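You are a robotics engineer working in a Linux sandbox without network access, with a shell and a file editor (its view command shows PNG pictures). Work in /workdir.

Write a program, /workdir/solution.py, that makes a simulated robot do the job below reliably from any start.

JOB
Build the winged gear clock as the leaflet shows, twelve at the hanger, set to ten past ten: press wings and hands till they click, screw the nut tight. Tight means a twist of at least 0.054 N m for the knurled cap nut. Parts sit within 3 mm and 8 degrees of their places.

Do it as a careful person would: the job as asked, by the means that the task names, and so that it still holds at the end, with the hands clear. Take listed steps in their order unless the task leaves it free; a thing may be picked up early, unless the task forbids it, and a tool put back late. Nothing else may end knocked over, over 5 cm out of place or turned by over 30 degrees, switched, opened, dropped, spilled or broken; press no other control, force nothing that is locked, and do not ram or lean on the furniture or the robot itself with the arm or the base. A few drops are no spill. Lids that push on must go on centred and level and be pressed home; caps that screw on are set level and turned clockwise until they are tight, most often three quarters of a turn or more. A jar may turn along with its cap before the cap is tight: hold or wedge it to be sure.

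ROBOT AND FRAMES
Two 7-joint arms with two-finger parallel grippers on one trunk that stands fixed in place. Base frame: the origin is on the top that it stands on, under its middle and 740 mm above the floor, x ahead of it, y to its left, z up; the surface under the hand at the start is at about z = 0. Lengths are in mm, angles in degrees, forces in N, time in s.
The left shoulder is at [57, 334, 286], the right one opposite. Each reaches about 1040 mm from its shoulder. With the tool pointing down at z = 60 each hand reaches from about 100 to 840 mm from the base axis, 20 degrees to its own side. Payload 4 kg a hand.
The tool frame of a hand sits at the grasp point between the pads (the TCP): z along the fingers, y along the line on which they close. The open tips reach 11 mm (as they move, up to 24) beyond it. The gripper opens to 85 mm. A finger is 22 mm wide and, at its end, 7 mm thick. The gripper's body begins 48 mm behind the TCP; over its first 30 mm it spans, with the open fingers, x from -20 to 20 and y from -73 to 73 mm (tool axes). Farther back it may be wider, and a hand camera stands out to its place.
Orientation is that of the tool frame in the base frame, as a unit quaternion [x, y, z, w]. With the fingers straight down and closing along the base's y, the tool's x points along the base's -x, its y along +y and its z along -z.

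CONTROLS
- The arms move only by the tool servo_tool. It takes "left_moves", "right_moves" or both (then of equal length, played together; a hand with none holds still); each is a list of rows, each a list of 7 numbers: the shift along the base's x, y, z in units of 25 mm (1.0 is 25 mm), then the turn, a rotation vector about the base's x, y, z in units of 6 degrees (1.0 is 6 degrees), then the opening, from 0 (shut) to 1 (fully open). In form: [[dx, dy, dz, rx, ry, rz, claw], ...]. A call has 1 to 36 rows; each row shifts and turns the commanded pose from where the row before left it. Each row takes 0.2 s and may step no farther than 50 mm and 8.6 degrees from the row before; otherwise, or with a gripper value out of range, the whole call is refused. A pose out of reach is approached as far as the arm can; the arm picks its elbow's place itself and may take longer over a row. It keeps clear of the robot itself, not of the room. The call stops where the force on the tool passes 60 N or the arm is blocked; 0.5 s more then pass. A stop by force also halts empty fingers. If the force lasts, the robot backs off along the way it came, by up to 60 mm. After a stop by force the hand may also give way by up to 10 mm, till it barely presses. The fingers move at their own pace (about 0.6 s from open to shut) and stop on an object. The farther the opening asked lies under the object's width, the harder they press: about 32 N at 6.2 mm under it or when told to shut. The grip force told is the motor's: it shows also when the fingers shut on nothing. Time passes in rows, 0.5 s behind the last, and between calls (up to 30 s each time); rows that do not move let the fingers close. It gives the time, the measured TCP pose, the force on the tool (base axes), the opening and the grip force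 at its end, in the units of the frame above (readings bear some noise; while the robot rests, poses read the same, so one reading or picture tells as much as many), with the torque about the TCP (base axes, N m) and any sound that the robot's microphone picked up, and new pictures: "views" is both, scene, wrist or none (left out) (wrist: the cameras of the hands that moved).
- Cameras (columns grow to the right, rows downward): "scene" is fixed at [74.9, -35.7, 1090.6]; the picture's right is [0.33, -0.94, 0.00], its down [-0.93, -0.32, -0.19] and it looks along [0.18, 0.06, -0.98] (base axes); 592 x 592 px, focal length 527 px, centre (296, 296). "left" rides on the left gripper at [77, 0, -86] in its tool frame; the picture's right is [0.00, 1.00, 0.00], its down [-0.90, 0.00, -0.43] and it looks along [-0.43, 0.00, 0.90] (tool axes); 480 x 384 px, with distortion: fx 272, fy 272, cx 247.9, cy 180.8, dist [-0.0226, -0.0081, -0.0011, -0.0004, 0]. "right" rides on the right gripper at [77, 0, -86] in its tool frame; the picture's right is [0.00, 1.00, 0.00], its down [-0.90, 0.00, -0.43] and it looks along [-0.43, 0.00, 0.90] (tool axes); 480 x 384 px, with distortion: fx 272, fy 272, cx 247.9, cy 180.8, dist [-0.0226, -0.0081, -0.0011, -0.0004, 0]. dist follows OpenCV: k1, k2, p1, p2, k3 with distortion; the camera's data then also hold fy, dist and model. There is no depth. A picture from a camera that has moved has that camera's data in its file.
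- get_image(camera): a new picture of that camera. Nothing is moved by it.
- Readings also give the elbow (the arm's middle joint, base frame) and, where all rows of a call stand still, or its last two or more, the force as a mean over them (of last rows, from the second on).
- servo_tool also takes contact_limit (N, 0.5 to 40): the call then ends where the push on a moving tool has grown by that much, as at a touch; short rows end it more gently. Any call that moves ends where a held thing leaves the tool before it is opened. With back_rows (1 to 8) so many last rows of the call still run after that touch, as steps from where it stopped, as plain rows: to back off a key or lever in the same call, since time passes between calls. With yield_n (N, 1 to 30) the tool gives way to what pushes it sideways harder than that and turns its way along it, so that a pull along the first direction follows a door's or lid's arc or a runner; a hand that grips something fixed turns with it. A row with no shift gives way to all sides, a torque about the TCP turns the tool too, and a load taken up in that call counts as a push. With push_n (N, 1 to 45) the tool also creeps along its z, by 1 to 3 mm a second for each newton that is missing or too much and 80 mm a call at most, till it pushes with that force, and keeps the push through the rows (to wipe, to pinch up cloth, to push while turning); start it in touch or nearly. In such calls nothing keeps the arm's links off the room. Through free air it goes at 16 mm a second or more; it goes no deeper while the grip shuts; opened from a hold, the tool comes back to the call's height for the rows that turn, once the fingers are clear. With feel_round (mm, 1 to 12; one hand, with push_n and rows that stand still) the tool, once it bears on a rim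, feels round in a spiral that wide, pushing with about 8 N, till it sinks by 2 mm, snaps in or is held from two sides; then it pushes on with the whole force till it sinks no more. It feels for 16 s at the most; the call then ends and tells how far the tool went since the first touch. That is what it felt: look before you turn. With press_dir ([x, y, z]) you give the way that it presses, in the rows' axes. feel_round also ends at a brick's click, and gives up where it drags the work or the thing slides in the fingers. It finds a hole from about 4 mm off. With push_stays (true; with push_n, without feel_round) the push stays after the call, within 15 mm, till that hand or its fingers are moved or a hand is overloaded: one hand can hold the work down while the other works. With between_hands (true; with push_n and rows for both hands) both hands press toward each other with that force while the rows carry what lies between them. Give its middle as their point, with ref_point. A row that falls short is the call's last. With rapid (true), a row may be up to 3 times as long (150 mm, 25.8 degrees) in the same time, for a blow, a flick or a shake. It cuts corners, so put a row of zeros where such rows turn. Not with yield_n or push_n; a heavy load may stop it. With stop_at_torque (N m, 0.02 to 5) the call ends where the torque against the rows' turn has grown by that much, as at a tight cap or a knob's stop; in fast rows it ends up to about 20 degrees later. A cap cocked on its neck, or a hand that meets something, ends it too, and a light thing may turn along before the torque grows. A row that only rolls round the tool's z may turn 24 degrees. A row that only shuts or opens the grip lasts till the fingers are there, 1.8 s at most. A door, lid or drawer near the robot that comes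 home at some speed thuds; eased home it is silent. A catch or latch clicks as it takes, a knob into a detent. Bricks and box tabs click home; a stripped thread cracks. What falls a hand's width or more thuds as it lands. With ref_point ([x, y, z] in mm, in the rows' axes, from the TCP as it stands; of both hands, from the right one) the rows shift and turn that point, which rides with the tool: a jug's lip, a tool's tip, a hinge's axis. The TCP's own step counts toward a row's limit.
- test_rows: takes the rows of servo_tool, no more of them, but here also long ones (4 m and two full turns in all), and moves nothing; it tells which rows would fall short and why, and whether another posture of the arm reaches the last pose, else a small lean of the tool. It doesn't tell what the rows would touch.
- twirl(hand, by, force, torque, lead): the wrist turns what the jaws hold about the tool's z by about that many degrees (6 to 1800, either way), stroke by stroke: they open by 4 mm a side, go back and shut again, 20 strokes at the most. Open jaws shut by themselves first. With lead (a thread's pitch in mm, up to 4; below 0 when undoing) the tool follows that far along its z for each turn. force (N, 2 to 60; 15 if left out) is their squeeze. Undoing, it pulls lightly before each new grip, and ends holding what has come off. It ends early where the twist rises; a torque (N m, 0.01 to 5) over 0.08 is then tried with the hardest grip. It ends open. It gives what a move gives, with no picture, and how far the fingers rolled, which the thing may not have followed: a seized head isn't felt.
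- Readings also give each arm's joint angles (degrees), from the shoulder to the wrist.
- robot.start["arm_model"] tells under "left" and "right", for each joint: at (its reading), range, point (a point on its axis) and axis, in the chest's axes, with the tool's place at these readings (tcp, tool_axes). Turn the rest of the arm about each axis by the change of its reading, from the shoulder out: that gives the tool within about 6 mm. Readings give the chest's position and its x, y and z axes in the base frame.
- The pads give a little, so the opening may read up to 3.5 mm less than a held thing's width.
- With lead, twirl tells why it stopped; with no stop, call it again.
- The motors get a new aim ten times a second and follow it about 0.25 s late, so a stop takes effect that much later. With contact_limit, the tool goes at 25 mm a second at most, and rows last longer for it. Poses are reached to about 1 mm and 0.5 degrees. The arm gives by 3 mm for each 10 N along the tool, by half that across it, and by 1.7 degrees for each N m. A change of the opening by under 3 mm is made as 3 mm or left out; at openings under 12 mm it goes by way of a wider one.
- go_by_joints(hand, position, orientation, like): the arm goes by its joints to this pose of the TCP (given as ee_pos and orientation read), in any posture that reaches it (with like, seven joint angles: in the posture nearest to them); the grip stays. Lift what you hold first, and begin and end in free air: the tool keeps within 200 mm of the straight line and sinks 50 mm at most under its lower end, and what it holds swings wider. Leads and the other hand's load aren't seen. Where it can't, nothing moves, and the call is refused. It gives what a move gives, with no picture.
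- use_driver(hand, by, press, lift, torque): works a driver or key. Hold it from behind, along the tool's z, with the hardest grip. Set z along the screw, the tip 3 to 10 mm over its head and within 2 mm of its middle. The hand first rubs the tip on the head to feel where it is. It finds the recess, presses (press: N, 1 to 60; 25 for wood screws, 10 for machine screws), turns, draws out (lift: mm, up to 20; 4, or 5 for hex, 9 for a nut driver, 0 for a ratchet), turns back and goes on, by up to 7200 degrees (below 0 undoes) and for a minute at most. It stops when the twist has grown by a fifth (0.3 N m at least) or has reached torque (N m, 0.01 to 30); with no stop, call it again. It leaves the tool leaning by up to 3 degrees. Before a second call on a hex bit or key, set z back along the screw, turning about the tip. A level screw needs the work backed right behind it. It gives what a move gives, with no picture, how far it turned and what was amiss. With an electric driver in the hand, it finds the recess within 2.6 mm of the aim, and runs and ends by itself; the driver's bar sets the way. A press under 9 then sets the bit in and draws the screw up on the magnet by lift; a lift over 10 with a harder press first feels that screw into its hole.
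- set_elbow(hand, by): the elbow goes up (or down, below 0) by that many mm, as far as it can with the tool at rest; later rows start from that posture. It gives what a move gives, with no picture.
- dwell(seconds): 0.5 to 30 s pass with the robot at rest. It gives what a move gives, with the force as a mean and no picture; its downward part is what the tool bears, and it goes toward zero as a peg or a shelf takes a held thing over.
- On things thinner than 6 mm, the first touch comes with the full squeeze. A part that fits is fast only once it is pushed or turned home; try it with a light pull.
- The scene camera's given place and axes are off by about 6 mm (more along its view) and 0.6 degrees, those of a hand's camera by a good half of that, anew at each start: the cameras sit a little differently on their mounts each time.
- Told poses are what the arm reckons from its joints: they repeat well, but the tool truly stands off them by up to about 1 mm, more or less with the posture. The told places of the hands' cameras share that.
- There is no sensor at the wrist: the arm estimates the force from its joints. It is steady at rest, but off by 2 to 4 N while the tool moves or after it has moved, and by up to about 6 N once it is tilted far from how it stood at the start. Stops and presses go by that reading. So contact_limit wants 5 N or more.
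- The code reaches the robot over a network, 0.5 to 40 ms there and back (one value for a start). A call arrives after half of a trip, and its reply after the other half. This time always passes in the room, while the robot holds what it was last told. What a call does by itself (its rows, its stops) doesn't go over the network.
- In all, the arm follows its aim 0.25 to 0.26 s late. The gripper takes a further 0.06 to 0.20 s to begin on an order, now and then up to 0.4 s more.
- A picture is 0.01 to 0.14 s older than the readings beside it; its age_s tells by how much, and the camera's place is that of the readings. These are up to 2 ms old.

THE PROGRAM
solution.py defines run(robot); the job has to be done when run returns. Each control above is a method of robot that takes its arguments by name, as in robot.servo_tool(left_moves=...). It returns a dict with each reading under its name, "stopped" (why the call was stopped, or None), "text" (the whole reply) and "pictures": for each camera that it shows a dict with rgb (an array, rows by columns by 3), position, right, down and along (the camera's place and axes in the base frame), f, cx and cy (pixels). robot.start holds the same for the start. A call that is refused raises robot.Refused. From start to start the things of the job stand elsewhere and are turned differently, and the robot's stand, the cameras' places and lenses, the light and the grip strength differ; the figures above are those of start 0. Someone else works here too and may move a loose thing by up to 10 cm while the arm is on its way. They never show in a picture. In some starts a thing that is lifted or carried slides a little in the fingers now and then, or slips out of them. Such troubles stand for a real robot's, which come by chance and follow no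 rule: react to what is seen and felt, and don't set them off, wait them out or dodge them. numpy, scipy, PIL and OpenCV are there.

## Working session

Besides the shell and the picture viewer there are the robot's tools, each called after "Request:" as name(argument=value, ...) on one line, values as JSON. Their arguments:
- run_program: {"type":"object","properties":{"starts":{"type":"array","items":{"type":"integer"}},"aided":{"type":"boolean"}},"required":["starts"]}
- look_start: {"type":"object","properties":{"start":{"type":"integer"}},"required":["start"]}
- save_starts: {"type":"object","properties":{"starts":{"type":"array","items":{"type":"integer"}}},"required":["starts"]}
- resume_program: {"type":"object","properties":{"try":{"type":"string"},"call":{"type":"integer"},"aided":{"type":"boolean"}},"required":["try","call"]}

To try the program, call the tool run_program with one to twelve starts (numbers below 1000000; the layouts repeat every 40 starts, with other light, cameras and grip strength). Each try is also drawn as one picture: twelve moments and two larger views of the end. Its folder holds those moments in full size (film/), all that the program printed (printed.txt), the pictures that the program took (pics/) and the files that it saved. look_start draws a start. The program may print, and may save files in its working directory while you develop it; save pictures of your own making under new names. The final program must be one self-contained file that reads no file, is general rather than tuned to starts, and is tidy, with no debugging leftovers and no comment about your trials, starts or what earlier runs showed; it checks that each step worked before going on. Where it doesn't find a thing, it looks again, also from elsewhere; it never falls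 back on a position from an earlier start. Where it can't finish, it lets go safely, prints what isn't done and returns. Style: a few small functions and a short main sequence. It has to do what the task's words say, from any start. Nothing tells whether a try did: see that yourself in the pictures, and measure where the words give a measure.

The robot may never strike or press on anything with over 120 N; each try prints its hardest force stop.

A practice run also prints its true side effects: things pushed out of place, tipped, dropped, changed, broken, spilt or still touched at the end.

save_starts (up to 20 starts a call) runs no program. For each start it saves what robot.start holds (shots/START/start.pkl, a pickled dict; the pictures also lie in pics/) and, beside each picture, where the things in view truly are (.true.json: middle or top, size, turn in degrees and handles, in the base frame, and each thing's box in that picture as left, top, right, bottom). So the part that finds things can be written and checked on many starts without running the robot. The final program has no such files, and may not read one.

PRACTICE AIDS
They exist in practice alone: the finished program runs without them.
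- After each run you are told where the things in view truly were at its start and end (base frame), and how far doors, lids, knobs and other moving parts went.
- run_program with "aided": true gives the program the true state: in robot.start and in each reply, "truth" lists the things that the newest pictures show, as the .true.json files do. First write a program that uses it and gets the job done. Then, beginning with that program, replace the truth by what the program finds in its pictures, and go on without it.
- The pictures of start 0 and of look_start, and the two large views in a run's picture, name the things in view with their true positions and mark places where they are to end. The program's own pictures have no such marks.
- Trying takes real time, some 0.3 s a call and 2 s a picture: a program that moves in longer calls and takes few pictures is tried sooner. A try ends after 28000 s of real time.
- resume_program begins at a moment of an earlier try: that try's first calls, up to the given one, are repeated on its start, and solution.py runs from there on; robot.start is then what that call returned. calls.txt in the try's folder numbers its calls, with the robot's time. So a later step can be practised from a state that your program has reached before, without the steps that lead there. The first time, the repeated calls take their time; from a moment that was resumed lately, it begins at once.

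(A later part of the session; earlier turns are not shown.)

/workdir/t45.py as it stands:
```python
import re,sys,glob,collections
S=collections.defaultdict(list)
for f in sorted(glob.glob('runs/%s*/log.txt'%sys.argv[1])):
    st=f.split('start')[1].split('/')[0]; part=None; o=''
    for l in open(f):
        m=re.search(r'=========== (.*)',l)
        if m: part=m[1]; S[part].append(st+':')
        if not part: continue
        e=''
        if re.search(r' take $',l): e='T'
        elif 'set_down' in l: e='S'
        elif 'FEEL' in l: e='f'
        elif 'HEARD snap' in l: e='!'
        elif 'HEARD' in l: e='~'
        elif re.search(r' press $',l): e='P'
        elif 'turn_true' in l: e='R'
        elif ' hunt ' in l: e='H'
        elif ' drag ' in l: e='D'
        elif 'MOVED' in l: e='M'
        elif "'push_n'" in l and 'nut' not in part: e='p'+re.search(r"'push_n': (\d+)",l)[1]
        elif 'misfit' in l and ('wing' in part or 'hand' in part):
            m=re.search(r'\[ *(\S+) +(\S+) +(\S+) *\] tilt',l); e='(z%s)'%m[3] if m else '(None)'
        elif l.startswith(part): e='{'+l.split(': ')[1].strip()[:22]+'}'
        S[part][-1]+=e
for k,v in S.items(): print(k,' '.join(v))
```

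Request:
run_program(starts=[3,8,10,11,14,15,21,23,27,28,29,37], aided=true)

```text
start 3: the program ran to its end; ended at 2001 s after 961 calls; force stops 0; side effects: none; picture: runs/018_start3/film.png
truly, at the start (base frame, mm): clock plaque middle [287.0, -235.0, 32.0], turned -99.0 degrees; numeral ring middle [210.0, 25.0, 13.0], turned 41.0 degrees; large brass gear middle [392.0, -625.0, 14.0], turned 151.0 degrees; copper gear middle [220.0, -453.0, 14.0], turned -132.0 degrees; steel gear middle [354.0, -519.0, 14.0], turned 31.0 degrees; verdigris gear middle [238.0, -639.0, 14.0], turned -179.0 degrees; small black gear middle [234.0, -542.0, 14.0], turned -178.0 degrees; hour hand middle [299.0, -512.0, 12.0], turned -179.0 degrees; minute hand middle [485.0, -454.0, 11.0], turned 151.0 degrees; left wing middle [461.0, 93.0, 14.0], turned 51.0 degrees; right wing middle [474.0, -20.0, 14.0], turned 94.0 degrees; knurled cap nut middle [457.0, -609.0, 15.0], turned 160.0 degrees; gear board middle [342.0, -548.0, 4.0], turned -89.0 degrees; clock leaflet middle [628.0, -258.0, 133.0], turned -90.0 degrees; floral paper pad middle [630.0, -625.0, 6.0], turned -88.0 degrees; ring board middle [355.0, 30.0, 4.0], turned -97.0 degrees
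truly, at the end (base frame, mm): clock plaque middle [285.0, -234.0, 32.0], turned -100.0 degrees; numeral ring middle [277.0, -234.0, 23.0], turned -100.0 degrees; large brass gear middle [297.0, -209.0, 28.0], turned -100.0 degrees; copper gear middle [289.0, -265.0, 28.0], turned -100.0 degrees; steel gear middle [242.0, -227.0, 28.0], turned 81.0 degrees; verdigris gear middle [313.0, -236.0, 32.0], turned 170.0 degrees; small black gear middle [243.0, -253.0, 32.0], turned -101.0 degrees; hour hand middle [290.0, -219.0, 43.0], turned -42.0 degrees; minute hand middle [286.0, -261.0, 51.0], turned -161.0 degrees; left wing middle [320.0, -115.0, 24.0], turned -99.0 degrees; right wing middle [278.0, -358.0, 24.0], turned -99.0 degrees; gear board middle [342.0, -548.0, 4.0], turned -89.0 degrees
right wing: it is not on its seat
minute hand: there was no way to take it
minute hand: it lay elsewhere
minute hand: there was no way to take it
minute hand: there was no way to take it
The clock is built.
drift 43.9 pictures 182 real 2631 cpu 271

start 8: the program ran to its end; ended at 1507 s after 720 calls; force stops 0; side effects: none; picture: runs/018_start8/film.png
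truly, at the start (base frame, mm): clock plaque middle [349.0, -256.0, 32.0], turned -162.0 degrees; numeral ring middle [202.0, -30.0, 13.0], turned 5.0 degrees; large brass gear middle [295.0, -587.0, 14.0], turned 152.0 degrees; copper gear middle [246.0, -430.0, 14.0], turned -62.0 degrees; steel gear middle [332.0, -499.0, 14.0], turned 31.0 degrees; verdigris gear middle [222.0, -571.0, 14.0], turned 25.0 degrees; small black gear middle [190.0, -530.0, 14.0], turned -83.0 degrees; hour hand middle [260.0, -489.0, 12.0], turned 171.0 degrees; minute hand middle [449.0, -436.0, 9.0], turned 91.0 degrees; left wing middle [288.0, 172.0, 14.0], turned 74.0 degrees; right wing middle [366.0, 32.0, 14.0], turned -48.0 degrees; knurled cap nut middle [474.0, -641.0, 7.0], turned 37.0 degrees; gear board middle [289.0, -518.0, 4.0], turned -83.0 degrees; floral paper pad middle [630.0, -625.0, 6.0], turned -88.0 degrees; clock leaflet middle [619.0, -158.0, 133.0], turned -88.0 degrees; ring board middle [223.0, 76.0, 4.0], turned -76.0 degrees
truly, at the end (base frame, mm): clock plaque middle [349.0, -256.0, 32.0], turned -162.0 degrees; numeral ring middle [345.0, -248.0, 23.0], turned -162.0 degrees; large brass gear middle [377.0, -254.0, 28.0], turned -161.0 degrees; copper gear middle [324.0, -273.0, 28.0], turned -17.0 degrees; steel gear middle [335.0, -214.0, 28.0], turned -162.0 degrees; verdigris gear middle [360.0, -280.0, 32.0], turned 108.0 degrees; small black gear middle [312.0, -226.0, 32.0], turned 48.0 degrees; hour hand middle [364.0, -252.0, 43.0], turned -105.0 degrees; minute hand middle [327.0, -270.0, 51.0], turned 140.0 degrees; left wing middle [470.0, -230.0, 24.0], turned -162.0 degrees; right wing middle [236.0, -308.0, 24.0], turned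 -162.0 degrees; knurled cap nut middle [346.0, -248.0, 62.0], turned 81.0 degrees; gear board middle [289.0, -518.0, 4.0], turned -83.0 degrees
truly, parts that move: door lever turns from 0 (shut) to 40 (open) degrees: -0 at the start, -0 to -0 on the way, -0 at the end
brass gear: it is not in the fingers
brass gear: it lay elsewhere
The clock is built.
drift 28.4 pictures 143 real 2309 cpu 229

start 10: the program ran to its end; ended at 1746 s after 828 calls; force stops 0; side effects: none; picture: runs/018_start10/film.png
truly, at the start (base frame, mm): clock plaque middle [300.0, -177.0, 32.0], turned 19.0 degrees; numeral ring middle [148.0, 128.0, 13.0], turned -104.0 degrees; large brass gear middle [269.0, -578.0, 14.0], turned -70.0 degrees; copper gear middle [192.0, -370.0, 12.0], turned 163.0 degrees; steel gear middle [292.0, -478.0, 14.0], turned 104.0 degrees; verdigris gear middle [173.0, -528.0, 14.0], turned 42.0 degrees; small black gear middle [191.0, -477.0, 14.0], turned -95.0 degrees; hour hand middle [252.0, -446.0, 12.0], turned 175.0 degrees; minute hand middle [369.0, -418.0, 12.0], turned -77.0 degrees; left wing middle [397.0, 186.0, 14.0], turned -47.0 degrees; right wing middle [351.0, 41.0, 14.0], turned -151.0 degrees; knurled cap nut middle [388.0, -579.0, 15.0], turned -43.0 degrees; clock leaflet middle [567.0, -188.0, 133.0], turned -88.0 degrees; ring board middle [253.0, 106.0, 4.0], turned -100.0 degrees; floral paper pad middle [580.0, -575.0, 6.0], turned -88.0 degrees; gear board middle [291.0, -485.0, 4.0], turned -95.0 degrees
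truly, at the end (base frame, mm): clock plaque middle [300.0, -177.0, 32.0], turned 18.0 degrees; numeral ring middle [301.0, -184.0, 23.0], turned 18.0 degrees; large brass gear middle [271.0, -179.0, 28.0], turned 19.0 degrees; copper gear middle [325.0, -160.0, 28.0], turned 18.0 degrees; steel gear middle [313.0, -219.0, 28.0], turned -72.0 degrees; verdigris gear middle [288.0, -152.0, 32.0], turned 108.0 degrees; small black gear middle [336.0, -206.0, 32.0], turned 19.0 degrees; hour hand middle [284.0, -181.0, 43.0], turned 75.0 degrees; minute hand middle [321.0, -163.0, 51.0], turned -40.0 degrees; left wing middle [178.0, -203.0, 24.0], turned 18.0 degrees; right wing middle [412.0, -125.0, 24.0], turned 20.0 degrees; knurled cap nut middle [302.0, -185.0, 62.0], turned 20.0 degrees; gear board middle [291.0, -485.0, 4.0], turned -95.0 degrees
The clock is built.
drift 31.0 pictures 160 real 2415 cpu 272

start 11: the program ran to its end; ended at 1472 s after 701 calls; force stops 0; side effects: none; picture: runs/018_start11/film.png
truly, at the start (base frame, mm): clock plaque middle [355.0, -242.0, 32.0], turned -172.0 degrees; numeral ring middle [186.0, 58.0, 13.0], turned -23.0 degrees; large brass gear middle [372.0, -606.0, 14.0], turned 108.0 degrees; copper gear middle [272.0, -434.0, 14.0], turned 83.0 degrees; steel gear middle [387.0, -523.0, 14.0], turned 124.0 degrees; verdigris gear middle [282.0, -620.0, 14.0], turned -70.0 degrees; small black gear middle [256.0, -529.0, 14.0], turned -93.0 degrees; hour hand middle [359.0, -434.0, 12.0], turned -23.0 degrees; minute hand middle [450.0, -440.0, 12.0], turned 41.0 degrees; left wing middle [354.0, 136.0, 14.0], turned -133.0 degrees; right wing middle [431.0, 16.0, 14.0], turned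 24.0 degrees; knurled cap nut middle [492.0, -562.0, 15.0], turned -118.0 degrees; gear board middle [356.0, -534.0, 4.0], turned -93.0 degrees; clock leaflet middle [622.0, -230.0, 133.0], turned -92.0 degrees; floral paper pad middle [630.0, -625.0, 6.0], turned -88.0 degrees; ring board middle [325.0, 62.0, 4.0], turned -86.0 degrees
truly, at the end (base frame, mm): clock plaque middle [354.0, -244.0, 32.0], turned -172.0 degrees; numeral ring middle [353.0, -235.0, 23.0], turned -172.0 degrees; large brass gear middle [382.0, -247.0, 28.0], turned 129.0 degrees; copper gear middle [326.0, -256.0, 28.0], turned 116.0 degrees; steel gear middle [348.0, -200.0, 28.0], turned -172.0 degrees; verdigris gear middle [361.0, -270.0, 32.0], turned 9.0 degrees; small black gear middle [323.0, -209.0, 32.0], turned -49.0 degrees; hour hand middle [370.0, -243.0, 43.0], turned -115.0 degrees; minute hand middle [330.0, -254.0, 51.0], turned 129.0 degrees; left wing middle [477.0, -241.0, 24.0], turned -174.0 degrees; right wing middle [235.0, -276.0, 24.0], turned -170.0 degrees; knurled cap nut middle [353.0, -235.0, 62.0], turned -25.0 degrees; gear board middle [356.0, -534.0, 4.0], turned -93.0 degrees
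The clock is built.
drift 29.9 pictures 136 real 2255 cpu 215

start 14: the program ran to its end; ended at 1546 s after 771 calls; force stops 0; side effects: none; picture: runs/018_start14/film.png
truly, at the start (base frame, mm): clock plaque middle [298.0, 100.0, 32.0], turned 80.0 degrees; numeral ring middle [196.0, 433.0, 13.0], turned 2.0 degrees; large brass gear middle [297.0, -297.0, 14.0], turned 92.0 degrees; copper gear middle [225.0, -163.0, 14.0], turned 15.0 degrees; steel gear middle [313.0, -212.0, 14.0], turned 159.0 degrees; verdigris gear middle [236.0, -332.0, 14.0], turned 144.0 degrees; small black gear middle [206.0, -230.0, 14.0], turned -95.0 degrees; hour hand middle [267.0, -199.0, 12.0], turned 175.0 degrees; minute hand middle [360.0, -117.0, 8.0], turned 25.0 degrees; left wing middle [435.0, 472.0, 12.0], turned -49.0 degrees; right wing middle [429.0, 330.0, 14.0], turned 139.0 degrees; knurled cap nut middle [400.0, -268.0, 15.0], turned -147.0 degrees; clock leaflet middle [609.0, 72.0, 133.0], turned -86.0 degrees; gear board middle [306.0, -239.0, 4.0], turned -95.0 degrees; ring board middle [326.0, 378.0, 4.0], turned -100.0 degrees; floral paper pad middle [630.0, -325.0, 6.0], turned -88.0 degrees
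truly, at the end (base frame, mm): clock plaque middle [335.0, 43.0, 32.0], turned 80.0 degrees; numeral ring middle [344.0, 42.0, 23.0], turned 81.0 degrees; large brass gear middle [323.0, 17.0, 28.0], turned 19.0 degrees; copper gear middle [332.0, 73.0, 28.0], turned 8.0 degrees; steel gear middle [379.0, 36.0, 28.0], turned 164.0 degrees; verdigris gear middle [308.0, 45.0, 32.0], turned -99.0 degrees; small black gear middle [378.0, 62.0, 32.0], turned -72.0 degrees; hour hand middle [331.0, 28.0, 43.0], turned 137.0 degrees; minute hand middle [334.0, 69.0, 51.0], turned 20.0 degrees; left wing middle [300.0, -75.0, 24.0], turned 77.0 degrees; right wing middle [342.0, 167.0, 24.0], turned 80.0 degrees; knurled cap nut middle [344.0, 42.0, 62.0], turned -112.0 degrees
steel gear: it is not in the fingers
numeral ring: it did not go onto its pin
left wing: it is not on its seat
The clock is built.
drift 31.6 pictures 148 real 2406 cpu 224

start 15: the program ran to its end; ended at 1517 s after 737 calls; force stops 0; side effects: none; picture: runs/018_start15/film.png
truly, at the start (base frame, mm): clock plaque middle [267.0, -228.0, 32.0], turned -160.0 degrees; numeral ring middle [204.0, 76.0, 13.0], turned 36.0 degrees; large brass gear middle [357.0, -613.0, 14.0], turned 62.0 degrees; copper gear middle [240.0, -477.0, 14.0], turned -90.0 degrees; steel gear middle [360.0, -527.0, 14.0], turned -90.0 degrees; verdigris gear middle [256.0, -648.0, 10.0], turned -23.0 degrees; small black gear middle [258.0, -545.0, 14.0], turned 90.0 degrees; hour hand middle [335.0, -434.0, 12.0], turned 151.0 degrees; minute hand middle [401.0, -469.0, 12.0], turned -50.0 degrees; left wing middle [458.0, 166.0, 6.0], turned -127.0 degrees; right wing middle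 [454.0, 5.0, 14.0], turned 3.0 degrees; knurled cap nut middle [435.0, -576.0, 15.0], turned -176.0 degrees; ring board middle [345.0, 44.0, 4.0], turned -90.0 degrees; gear board middle [340.0, -535.0, 4.0], turned -90.0 degrees; floral paper pad middle [630.0, -625.0, 6.0], turned -88.0 degrees; clock leaflet middle [619.0, -222.0, 133.0], turned -93.0 degrees
truly, at the end (base frame, mm): clock plaque middle [267.0, -229.0, 32.0], turned -161.0 degrees; numeral ring middle [264.0, -221.0, 23.0], turned -160.0 degrees; large brass gear middle [295.0, -227.0, 28.0], turned 78.0 degrees; copper gear middle [242.0, -247.0, 28.0], turned -17.0 degrees; steel gear middle [253.0, -187.0, 28.0], turned 19.0 degrees; verdigris gear middle [279.0, -254.0, 32.0], turned -72.0 degrees; small black gear middle [230.0, -201.0, 32.0], turned -129.0 degrees; hour hand middle [282.0, -227.0, 43.0], turned -108.0 degrees; minute hand middle [247.0, -245.0, 51.0], turned 144.0 degrees; left wing middle [388.0, -202.0, 24.0], turned -161.0 degrees; right wing middle [155.0, -283.0, 24.0], turned -161.0 degrees; knurled cap nut middle [264.0, -221.0, 62.0], turned -74.0 degrees; gear board middle [340.0, -535.0, 4.0], turned -90.0 degrees
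minute hand: it is not in the fingers
The clock is built.
drift 36.5 pictures 139 real 2337 cpu 214

start 21: the program ran to its end; ended at 1763 s after 839 calls; force stops 0; side effects: none; picture: runs/018_start21/film.png
truly, at the start (base frame, mm): clock plaque middle [213.0, 113.0, 32.0], turned 136.0 degrees; numeral ring middle [189.0, 482.0, 13.0], turned 73.0 degrees; copper gear middle [145.0, -108.0, 14.0], turned 109.0 degrees; steel gear middle [278.0, -161.0, 14.0], turned 80.0 degrees; small black gear middle [165.0, -183.0, 14.0], turned -92.0 degrees; hour hand middle [224.0, -148.0, 12.0], turned 178.0 degrees; minute hand middle [374.0, -142.0, 12.0], turned -38.0 degrees; left wing middle [387.0, 435.0, 14.0], turned -86.0 degrees; right wing middle [402.0, 340.0, 14.0], turned 10.0 degrees; knurled cap nut middle [389.0, -248.0, 15.0], turned -67.0 degrees; clock leaflet middle [571.0, 103.0, 133.0], turned -87.0 degrees; gear board middle [265.0, -185.0, 4.0], turned -92.0 degrees; floral paper pad middle [580.0, -275.0, 6.0], turned -88.0 degrees; ring board middle [280.0, 405.0, 4.0], turned -90.0 degrees
truly, at the end (base frame, mm): clock plaque middle [213.0, 113.0, 32.0], turned 136.0 degrees; numeral ring middle [220.0, 119.0, 23.0], turned 135.0 degrees; large brass gear middle [228.0, 89.0, 28.0], turned 76.0 degrees; copper gear middle [186.0, 127.0, 28.0], turned 136.0 degrees; steel gear middle [244.0, 145.0, 28.0], turned 136.0 degrees; verdigris gear middle [197.0, 91.0, 32.0], turned -44.0 degrees; small black gear middle [222.0, 159.0, 32.0], turned -43.0 degrees; hour hand middle [223.0, 101.0, 43.0], turned -169.0 degrees; minute hand middle [191.0, 127.0, 51.0], turned 76.0 degrees; left wing middle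 [292.0, 18.0, 24.0], turned 136.0 degrees; right wing middle [115.0, 189.0, 24.0], turned 136.0 degrees; knurled cap nut middle [219.0, 119.0, 62.0], turned -60.0 degrees
The clock is built.
drift 33.6 pictures 167 real 2456 cpu 290

start 23: the program ran to its end; ended at 1685 s after 806 calls; force stops 0; side effects: none; picture: runs/018_start23/film.png
truly, at the start (base frame, mm): clock plaque middle [304.0, -241.0, 32.0], turned 51.0 degrees; numeral ring middle [189.0, 26.0, 12.0], turned 157.0 degrees; large brass gear middle [379.0, -607.0, 14.0], turned 114.0 degrees; copper gear middle [222.0, -464.0, 14.0], turned 78.0 degrees; steel gear middle [367.0, -541.0, 14.0], turned 21.0 degrees; verdigris gear middle [270.0, -623.0, 14.0], turned 73.0 degrees; small black gear middle [232.0, -549.0, 14.0], turned -90.0 degrees; hour hand middle [289.0, -456.0, 12.0], turned 50.0 degrees; minute hand middle [492.0, -446.0, 4.0], turned -1.0 degrees; left wing middle [393.0, 146.0, 14.0], turned 128.0 degrees; right wing middle [433.0, 22.0, 14.0], turned 30.0 degrees; knurled cap nut middle [486.0, -635.0, 9.0], turned -81.0 degrees; ring board middle [342.0, 72.0, 4.0], turned -89.0 degrees; gear board middle [332.0, -548.0, 4.0], turned -90.0 degrees; floral paper pad middle [630.0, -625.0, 6.0], turned -88.0 degrees; clock leaflet middle [625.0, -240.0, 133.0], turned -90.0 degrees
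truly, at the end (base frame, mm): clock plaque middle [304.0, -240.0, 32.0], turned 50.0 degrees; numeral ring middle [311.0, -245.0, 23.0], turned 51.0 degrees; large brass gear middle [281.0, -256.0, 28.0], turned -129.0 degrees; copper gear middle [317.0, -212.0, 28.0], turned -166.0 degrees; steel gear middle [339.0, -268.0, 28.0], turned 50.0 degrees; verdigris gear middle [281.0, -225.0, 32.0], turned 140.0 degrees; small black gear middle [351.0, -245.0, 32.0], turned 110.0 degrees; hour hand middle [293.0, -250.0, 43.0], turned 103.0 degrees; minute hand middle [317.0, -217.0, 51.0], turned -12.0 degrees; left wing middle [215.0, -327.0, 24.0], turned 52.0 degrees; right wing middle [372.0, -136.0, 24.0], turned 51.0 degrees; knurled cap nut middle [311.0, -245.0, 62.0], turned 179.0 degrees; gear board middle [332.0, -548.0, 4.0], turned -90.0 degrees
verdigris gear: the arm stopped on its way
The clock is built.
drift 33.6 pictures 164 real 2396 cpu 244

start 27: the program ran to its end; ended at 1597 s after 785 calls; force stops 0; side effects: none; picture: runs/018_start27/film.png
truly, at the start (base frame, mm): clock plaque middle [242.0, -237.0, 32.0], turned 76.0 degrees; numeral ring middle [199.0, 182.0, 13.0], turned -75.0 degrees; large brass gear middle [342.0, -633.0, 12.0], turned -40.0 degrees; copper gear middle [238.0, -476.0, 14.0], turned -84.0 degrees; steel gear middle [340.0, -536.0, 14.0], turned -17.0 degrees; verdigris gear middle [237.0, -585.0, 14.0], turned -111.0 degrees; small black gear middle [244.0, -534.0, 14.0], turned -84.0 degrees; hour hand middle [285.0, -458.0, 12.0], turned 10.0 degrees; minute hand middle [422.0, -476.0, 12.0], turned 8.0 degrees; left wing middle [408.0, 136.0, 14.0], turned -96.0 degrees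; right wing middle [334.0, 6.0, 14.0], turned -40.0 degrees; knurled cap nut middle [477.0, -648.0, 7.0], turned 101.0 degrees; gear board middle [343.0, -524.0, 4.0], turned -84.0 degrees; clock leaflet middle [586.0, -111.0, 133.0], turned -88.0 degrees; ring board middle [246.0, 91.0, 4.0], turned -106.0 degrees; floral paper pad middle [630.0, -625.0, 6.0], turned -88.0 degrees
truly, at the end (base frame, mm): clock plaque middle [246.0, -235.0, 32.0], turned 75.0 degrees; numeral ring middle [255.0, -237.0, 23.0], turned 75.0 degrees; large brass gear middle [232.0, -259.0, 28.0], turned -42.0 degrees; copper gear middle [246.0, -204.0, 28.0], turned 4.0 degrees; steel gear middle [289.0, -246.0, 28.0], turned -18.0 degrees; verdigris gear middle [219.0, -231.0, 32.0], turned -14.0 degrees; small black gear middle [290.0, -220.0, 32.0], turned 51.0 degrees; hour hand middle [241.0, -249.0, 43.0], turned 131.0 degrees; minute hand middle [247.0, -209.0, 51.0], turned 15.0 degrees; left wing middle [202.0, -350.0, 24.0], turned 75.0 degrees; right wing middle [263.0, -112.0, 24.0], turned 77.0 degrees; knurled cap nut middle [255.0, -237.0, 62.0], turned -113.0 degrees; gear board middle [343.0, -524.0, 4.0], turned -84.0 degrees
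cap nut: it did not go onto its pin
The clock is built.
drift 30.5 pictures 140 real 2489 cpu 203

start 28: the program ran to its end; ended at 1433 s after 696 calls; force stops 0; side effects: none; picture: runs/018_start28/film.png
truly, at the start (base frame, mm): clock plaque middle [300.0, 86.0, 32.0], turned -43.0 degrees; numeral ring middle [203.0, 429.0, 13.0], turned 5.0 degrees; large brass gear middle [380.0, -275.0, 14.0], turned 51.0 degrees; copper gear middle [218.0, -135.0, 14.0], turned 174.0 degrees; steel gear middle [328.0, -178.0, 14.0], turned -53.0 degrees; verdigris gear middle [262.0, -333.0, 11.0], turned -163.0 degrees; small black gear middle [229.0, -216.0, 14.0], turned -95.0 degrees; hour hand middle [272.0, -184.0, 12.0], turned -170.0 degrees; minute hand middle [396.0, -155.0, 12.0], turned 44.0 degrees; left wing middle [430.0, 474.0, 14.0], turned -158.0 degrees; right wing middle [399.0, 339.0, 14.0], turned -96.0 degrees; knurled cap nut middle [493.0, -266.0, 7.0], turned 71.0 degrees; clock leaflet middle [607.0, 78.0, 133.0], turned -93.0 degrees; gear board middle [320.0, -213.0, 4.0], turned -80.0 degrees; ring board middle [316.0, 401.0, 4.0], turned -96.0 degrees
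truly, at the end (base frame, mm): clock plaque middle [301.0, 89.0, 32.0], turned -43.0 degrees; numeral ring middle [295.0, 83.0, 23.0], turned -43.0 degrees; large brass gear middle [286.0, 113.0, 28.0], turned 77.0 degrees; copper gear middle [328.0, 75.0, 28.0], turned 173.0 degrees; steel gear middle [270.0, 57.0, 28.0], turned -44.0 degrees; verdigris gear middle [317.0, 111.0, 32.0], turned -133.0 degrees; small black gear middle [293.0, 43.0, 32.0], turned -14.0 degrees; hour hand middle [292.0, 101.0, 43.0], turned 9.0 degrees; minute hand middle [324.0, 77.0, 51.0], turned -102.0 degrees; left wing middle [221.0, 184.0, 24.0], turned -44.0 degrees; right wing middle [400.0, 15.0, 24.0], turned -43.0 degrees; knurled cap nut middle [295.0, 83.0, 62.0], turned 130.0 degrees
minute hand: it lay elsewhere
The clock is built.
drift 20.5 pictures 136 real 2173 cpu 201

start 29: the program ran to its end; ended at 1703 s after 834 calls; force stops 0; side effects: none; picture: runs/018_start29/film.png
truly, at the start (base frame, mm): clock plaque middle [277.0, 82.0, 32.0], turned -42.0 degrees; numeral ring middle [236.0, 431.0, 13.0], turned 20.0 degrees; large brass gear middle [360.0, -290.0, 14.0], turned -90.0 degrees; copper gear middle [245.0, -142.0, 14.0], turned -180.0 degrees; steel gear middle [342.0, -217.0, 14.0], turned 174.0 degrees; verdigris gear middle [266.0, -322.0, 14.0], turned 40.0 degrees; small black gear middle [263.0, -236.0, 14.0], turned -174.0 degrees; hour hand middle [311.0, -164.0, 12.0], turned -115.0 degrees; minute hand middle [443.0, -188.0, 12.0], turned 137.0 degrees; left wing middle [382.0, 442.0, 14.0], turned 3.0 degrees; right wing middle [413.0, 324.0, 14.0], turned -50.0 degrees; knurled cap nut middle [376.0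, -346.0, 7.0], turned -89.0 degrees; clock leaflet middle [610.0, 60.0, 133.0], turned -88.0 degrees; ring board middle [335.0, 374.0, 4.0], turned -86.0 degrees; gear board middle [340.0, -235.0, 4.0], turned -90.0 degrees; floral paper pad middle [630.0, -325.0, 6.0], turned -88.0 degrees
truly, at the end (base frame, mm): clock plaque middle [276.0, 79.0, 32.0], turned -42.0 degrees; numeral ring middle [270.0, 72.0, 23.0], turned -42.0 degrees; large brass gear middle [260.0, 103.0, 28.0], turned -42.0 degrees; copper gear middle [303.0, 65.0, 28.0], turned 174.0 degrees; steel gear middle [246.0, 46.0, 28.0], turned -133.0 degrees; verdigris gear middle [292.0, 101.0, 32.0], turned 47.0 degrees; small black gear middle [268.0, 33.0, 32.0], turned -102.0 degrees; hour hand middle [266.0, 91.0, 43.0], turned 12.0 degrees; minute hand middle [299.0, 67.0, 51.0], turned -101.0 degrees; left wing middle [194.0, 172.0, 24.0], turned -42.0 degrees; right wing middle [376.0, 6.0, 24.0], turned -42.0 degrees; knurled cap nut middle [270.0, 73.0, 62.0], turned -91.0 degrees
brass gear: the arm stopped on its way
black gear: the arm stopped on its way
The clock is built.
drift 21.0 pictures 161 real 2386 cpu 247

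start 37: the program ran to its end; ended at 2090 s after 1023 calls; force stops 1, the hardest at 69 N; side effects: none; picture: runs/018_start37/film.png
truly, at the start (base frame, mm): clock plaque middle [274.0, 66.0, 32.0], turned 155.0 degrees; numeral ring middle [221.0, 406.0, 13.0], turned -16.0 degrees; large brass gear middle [343.0, -346.0, 11.0], turned -66.0 degrees; copper gear middle [248.0, -160.0, 14.0], turned -165.0 degrees; steel gear middle [365.0, -204.0, 14.0], turned 146.0 degrees; verdigris gear middle [260.0, -281.0, 14.0], turned -145.0 degrees; small black gear middle [240.0, -235.0, 14.0], turned -90.0 degrees; hour hand middle [342.0, -126.0, 7.0], turned -4.0 degrees; minute hand middle [422.0, -158.0, 12.0], turned -2.0 degrees; left wing middle [428.0, 402.0, 14.0], turned 166.0 degrees; right wing middle [407.0, 267.0, 14.0], turned -12.0 degrees; knurled cap nut middle [491.0, -305.0, 9.0], turned 101.0 degrees; ring board middle [346.0, 346.0, 4.0], turned -101.0 degrees; clock leaflet middle [623.0, 68.0, 133.0], turned -90.0 degrees; gear board middle [340.0, -235.0, 4.0], turned -90.0 degrees; floral paper pad middle [630.0, -325.0, 6.0], turned -88.0 degrees
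truly, at the end (base frame, mm): clock plaque middle [275.0, 65.0, 32.0], turned 155.0 degrees; numeral ring middle [278.0, 73.0, 23.0], turned 156.0 degrees; large brass gear middle [296.0, 47.0, 28.0], turned -86.0 degrees; copper gear middle [244.0, 70.0, 28.0], turned 155.0 degrees; steel gear middle [293.0, 105.0, 28.0], turned 155.0 degrees; verdigris gear middle [265.0, 39.0, 32.0], turned 155.0 degrees; small black gear middle [268.0, 112.0, 32.0], turned -54.0 degrees; hour hand middle [287.0, 57.0, 43.0], turned -151.0 degrees; minute hand middle [249.0, 71.0, 51.0], turned 93.0 degrees; left wing middle [379.0, 0.0, 24.0], turned 153.0 degrees; right wing middle [157.0, 105.0, 24.0], turned 156.0 degrees; knurled cap nut middle [278.0, 73.0, 62.0], turned -59.0 degrees
brass gear: the arm stopped on its way
numeral ring: it is not in the fingers
black gear: the arm stopped on its way
The clock is built.
drift 31.4 pictures 209 real 2740 cpu 327
```

```bash
cd /workdir; python t45.py 018; grep -n "STOPPED" runs/018_start37/log.txt | grep -v "held thing" | cut -c1-250; tail -25 runs/018_start3/log.txt | cut -c1-220
```

```text
steel gear 10:T 11:T 14:T{it is not in the finge} 15:T 21:HT 23:T 27:T 28:T 29:T 3:HT 37:T 8:T
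copper gear 10:T 11:T 14:T 15:T 21:T 23:T 27:T 28:T 29:T 3:T 37:HT 8:T
brass gear 10:T 11:T 14:T 15:T 21:T 23:T 27:T 28:T 29:T{the arm stopped on its}HT 3:T 37:T{the arm stopped on its}HT 8:T{it is not in the finge}TH{it lay elsewhere}T
numeral ring 10:T 11:T 14:TM{it did not go onto its}ST 15:T 21:TST 23:T 27:T 28:T 29:T 3:T 37:T{it is not in the finge}HT 8:T
left wing 10:T(z1.3)R(z1.5)Pp20!p32(z-1.4) 11:T(z3.)P!p20(z-0.) 14:T(z9.1){it is not on its seat}T(z0.7)R(z1.6)Pp20!p32(z-2.) 15:T(z3.7)R(z3.8)Pp20!p32(z-1.) 21:T(z1.1)P!p20(z1.2) 23:T(z1.7)R(z3.8)P!p20(z0.5) 27:T(z3.5)P!p20(z0.3) 28:T(z2.7)P!p20(z-0.1) 29:T(z2.7)Pp20!p32(z-1.) 3:T(z3.2)Pp20!p32(z1.5) 37:T(z1.)R(z1.9)P!p20(z0.5) 8:T(z3.4)R(z4.5)Pp20!p32(z-0.9)
right wing 10:HT(z2.3)Pp20!p32(z-1.2) 11:T(z0.6)Pp20!p32(z-0.3) 14:T(z0.4)P!p20(z-1.6) 15:T(z0.7)Pp20!p32(z-1.) 21:T(z0.9)Pp20!p32(z-0.4) 23:T(z1.5)P!p20(z-0.3) 27:T(z1.7)Pp20!p32(z-0.4) 28:T(z0.1)P!p20(z2.) 29:T(z1.7)Pp20!p32(z0.) 3:T(None){it is not on its seat}T(z1.6)P!p20(z0.4) 37:T(z1.3)R(z1.2)P!p20(z-0.) 8:T(z1.7)P!p20(z0.4)
black gear 10:T 11:T 14:T 15:T 21:T 23:HT 27:T 28:T 29:T{the arm stopped on its}HT 3:T 37:T{the arm stopped on its}HT 8:T
verdigris gear 10:T 11:T 14:T 15:T 21:T 23:T{the arm stopped on its}HT 27:T 28:T 29:T 3:T 37:T 8:T
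hour hand 10:T(z2.5)P!(z0.6) 11:T(z2.5)R(z2.9)R(z3.1)R(z2.8)R(z2.6)P!p20(z0.5) 14:T(z2.3)P!(z-0.4) 15:T(z1.8)P!p20(z0.8) 21:T(z2.3)P!(z0.9) 23:T(z2.)P!(z1.) 27:T(z2.7)P!p20(z0.6) 28:T(z2.3)P!p20(z1.1) 29:T(z2.5)R(z2.3)P!(z1.5) 3:T(z0.7)R(z2.3)R(z0.9)P!p20(z0.5) 37:TST(z2.1)P!(z-0.5) 8:T(z1.8)R(z1.9)P!p20(z0.7)
minute hand 10:T(z2.9)P!(z1.2) 11:T(z3.1)P!(z3.2) 14:T(z1.7)P!(z0.6) 15:T{it is not in the finge}HT(z3.)P!(z0.6) 21:T(z3.5)P!(z2.6) 23:T(z2.)P!(z-0.7) 27:T(z2.6)P!(z1.1) 28:TH{it lay elsewhere}T(z2.9)R(z3.1)P!(z1.3) 29:T(z2.6)R(z2.6)R(z2.5)R(z2.5)P!(z1.2) 3:TD{there was no way to ta}TH{it lay elsewhere}TD{there was no way to ta}TD{there was no way to ta}TST(z3.2)P!(z1.1) 37:T(z3.6)P!(z-1.1) 8:T(z1.9)P!(z1.)
cap nut 10:T 11:T 14:T 15:T 21:T 23:TST 27:TST{it did not go onto its}ST 28:T 29:TST 3:T 37:TST 8:T
121: 491  1046    STOPPED servo_tool stopped in row 9 (left hand): the force on the tool passed its limit at 69 N (the readings are from after the stop); the commanded pose is now the measured one
 918  1755   put_on 
 921  1760     fit_held #175 0.33 hub [-0.3  0.1 18.8] turned [-0.  -0.7  3.2] w 18.0 | on seat [-0.3 -0.8 19.6] -3.4 err [ 0.9 -0.2  0.7] t0/0 y-0
 921  1760     see_plaque #175 0.35 [ 279.2 -234.2    0.2] -99.1  err [1.1 0.4] -0
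 922  1761     move #175 {'contact_limit': 8}  off [-0.5  0.6 -0.1] F [ 0.5 -1.2  1.5]
 923  1762     move #175 {'contact_limit': 8}  off [-0.3  1.1  0.6] F [-0.8 -0.9  2.6]
 924  1762     fit_held #176 0.30 hub [-0.3  0.2 18.8] turned [ 0.   0.9 -3.6] w 18.0 | on seat [-1.2 -0.3 10.1] 6.7 err [ 1.  -0.   1.3] t2/1 y-0
 924  1762     see_plaque #176 0.37 [ 279.3 -234.2    0.3] -99.1  err [1.2 0.3] -0
 925  1763     move #176 {'contact_limit': 8}  off [-0.6  0.5  0.5] F [ 1.2 -0.6  1.7]
 926  1764     move #176 {'contact_limit': 8}  off [-0.4  0.6  0.7] F [ 0.9 -0.4  1.9]
 927  1767    move #176 {'contact_limit': 11} touch off [-0.6  0.4  2.4] F [-0.4 -2.5  5.1]
 936  1778    see_plaque #178 0.38 [ 279.5 -234.7    0. ] -99.0  err [ 1.4 -0.1] 0
 936  1778    misfit #178 cap nut 0.44 [-0.3  0.3  1.2] tilt 0.6 yaw 4.4 err [0.9 0.5 1.2] t1/0 y0
 936  1778    screw 
 939  1783     see_plaque #179 0.34 [ 279.4 -234.7    0.1] -99.0  err [ 1.3 -0.1] -0
 941  1786     move #179 {'contact_limit': 8}  off [ 0.1 -0.4  0.5] F [-1.3  0.1  1.8]
 942  1787     move #179 shut 17.6
 943  1789     move #179 {'push_n': 8, 'press_dir': [0, 0, -1]}  off [-0.2 -0.2  0.3] F [-2.  -0.1  8. ]
 944  1853     twirl None ['fingers rolled: 960.0', 'strokes: 6'] [277.4, -233.8, 87.0]
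 945  1924     twirl None ['fingers rolled: 900.0', 'strokes: 6'] [277.2, -233.9, 85.2]
 946  1962     twirl the twist at the wrist rose to the torque asked for ['fingers rolled: 297.0', 'strokes: 4'] [276.9, -233.0, 84.2]
 947  1973     twirl the twist at the wrist rose to the torque asked for ['fingers rolled: 2.0', 'strokes: 2'] [276.6, -233.4, 84.0]
 956  1992    see_plaque #181 0.36 [ 277.9 -232.9    0.2] -100.0  err [ 1.8 -0.5] -0
 956  1992    misfit #181 cap nut 0.44 [-0.4  0.1 -4.2] tilt 1.1 yaw 0.0 err [1.  0.4 0.9] t1/0 y-0
The clock is built.
drift 43.9 pictures 182 real 2631 cpu 271
```

View /workdir/runs/018_start3/film.png

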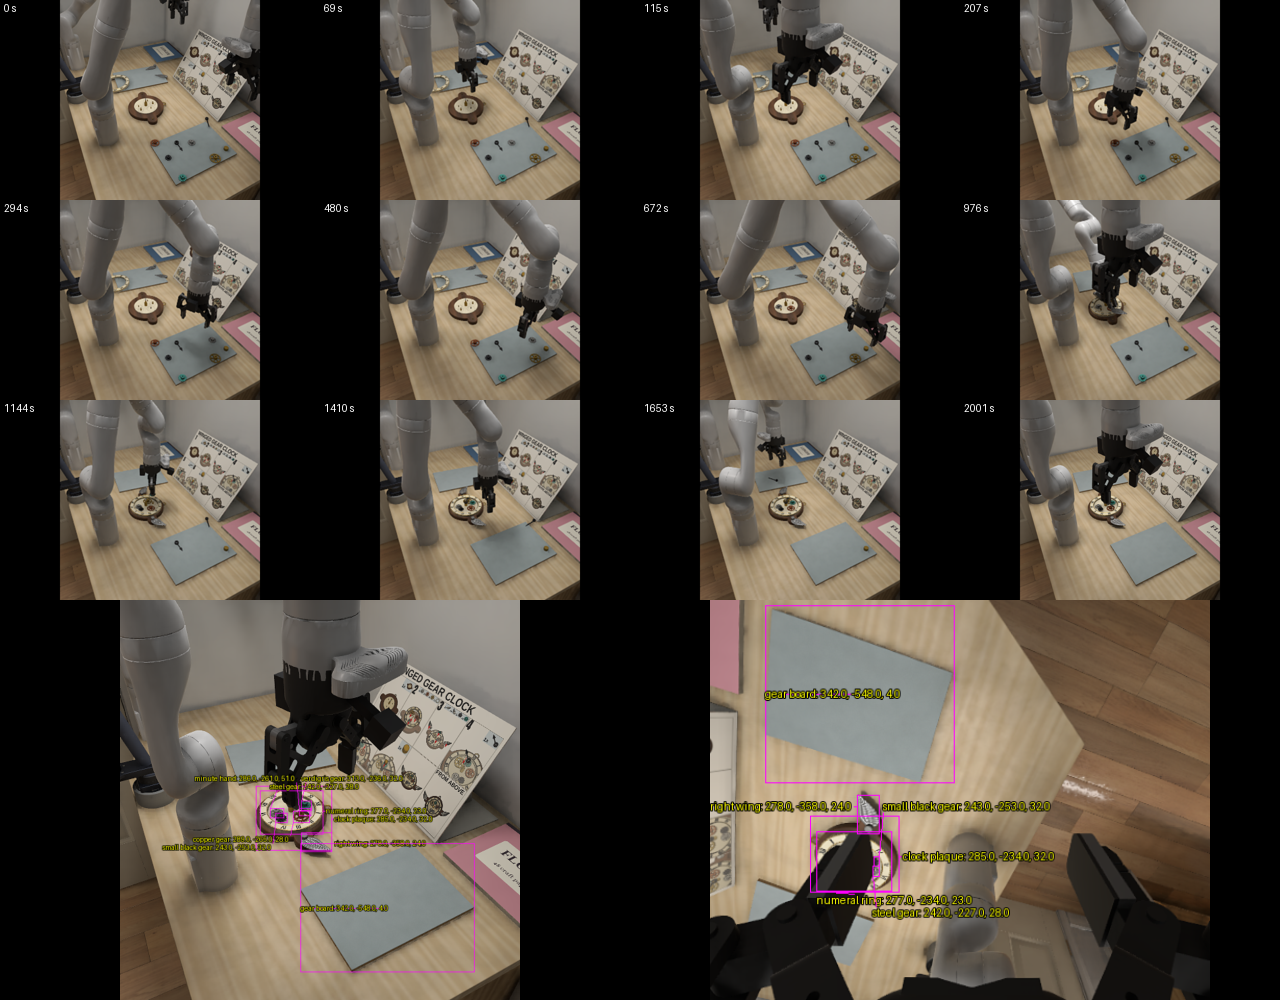

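```bash
cd /workdir; sed -n '100,135p' runs/018_start37/log.txt | cut -c1-230; grep -n "^ *49[0-2]\|^ *48[6-9]" runs/018_start37/calls.txt | cut -c1-400
```

```text
 452   975    move #101 {'contact_limit': 11}  off [-0.2  0.2  2.3] F [-0.6 -0.5  3.6]
 462   991    see_plaque #103 0.50 [279.5  71.9   0.3] 154.7  err [ 1.7 -2.2] -0
 462   991    misfit #103 brass gear 0.42 [-0.2  0.   0.7] tilt 0.6 yaw -0.3 err [ 1.8 -1.5  1. ] t1/0 y0
 462   991  install =========== numeral ring
 462   991   take 
 462   991    plan #103 left lean -8 hub [  4. -67.  25.] seat
 474  1016     see_ring #105 0.45 err [ 0.6 -0.3  0.9] t0/0 y0
 474  1016    confirm #105 left 0.00 [221.6 405.7  13.9] tilt 0 err [ 0.6 -0.3  0.9] t0/0 y0
 474  1016    plan #105 left lean -8 hub [  4. -67.  25.] seat
 479  1028    move #106 {'contact_limit': 8}  off [-0.6  0.5  0.5] F [ 0.8  0.9 -2.3]
 480  1029    move #106 shut 18.3
 481  1029   put_on 
 484  1038     travel #106 left JOINTS [ 36.9  20.7 -30.2 130.7  28.3  38.7  36.2] off 0.6 at [224.6 111.2 110.9] elbow [180.1, 248.1, 681.0]
 485  1038     fit_held #107 0.20 hub [ 3.5 -0.  25. ] turned [ 0.7 -1.1  2.7] w 17.1 | on seat [ 1.   3.2 62.5] -2.8 err [ 1.2 -0.6  9.3] t1/7 y-0
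 485  1038     see_plaque #107 0.42 [278.2  73.    0.1] 154.9  err [ 0.4 -1.1] -0
 486  1039     move #107 {'contact_limit': 8}  off [0.1 0.2 0.2] F [ 0.5  2.3 -1.7]
 487  1042     move #107 {'contact_limit': 8}  off [-0.7  0.2  0.4] F [-0.4  1.7  1.9]
 488  1042     fit_held #108 0.24 hub [ 3.9  0.3 25.4] turned [ 0.1 -3.3  2.1] w 17.1 | on seat [ 0.5 -0.2 10.4] 0.5 err [0.7 0.3 6. ] t2/3 y0
 488  1042     see_plaque #108 0.39 [278.3  73.3   0.2] 154.9  err [ 0.5 -0.9] -0
 489  1043     move #108 {'contact_limit': 8}  off [-0.4 -0.5  0.3] F [-1.3  1.4  1.3]
 490  1044     move #108 {'contact_limit': 8}  off [-0.4 -0.4  0.3] F [-1.1  1.2  1. ]
 491  1046    STOPPED servo_tool stopped in row 9 (left hand): the force on the tool passed its limit at 69 N (the readings are from after the stop); the commanded pose is now the measured one
 491  1046    move #108 {'contact_limit': 11} touch off [-0.7 -0.4  6.3] F [-1.2  1.7 -1.3]
numeral ring: it is not in the fingers
 493  1048   hunt numeral ring near [224.6 113.3  53.6]
 499  1058    see_ring #110 0.45 err [-0.2 -0.6 -0. ] t1/0 y-1
 499  1058   take 
 499  1058    plan #110 left lean -0 hub [ 0. 67. 25.] seat
 505  1070     see_ring #112 0.43 err [-0.3 -0.5 -0.6] t1/0 y-1
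 505  1070    confirm #112 left 0.00 [277.7  72.5  22.4] tilt 1 err [-0.3 -0.5 -0.6] t1/0 y-1
 505  1070    plan #112 left lean -0 hub [ 0. 67. 25.] seat
 510  1081    move #113 {'contact_limit': 8}  off [-0.4  0.3  0.4] F [-0.8  0.6 -1.6]
 511  1082    move #113 shut 18.9
 512  1083   put_on 
 515  1085     fit_held #114 0.32 hub [-0.1 -0.4 25.9] turned [ 0.4 -0.2  0.3] w 18.9 | on seat [-0.4 -0.8 61. ] -0.1 err [-0.  -0.2 -1.3] t0/1 y-1
 515  1085     see_plaque #114 0.42 [278.   73.4   0.3] 154.9  err [ 0.2 -0.8] -0
486:486 1039.1 s servo_tool
487:487 1041.7 s servo_tool
488:488 1041.8 s get_image
489:489 1043.2 s servo_tool
490:490 1043.9 s servo_tool
491:491 1046.4 s servo_tool
492:492 1047.5 s servo_tool
```

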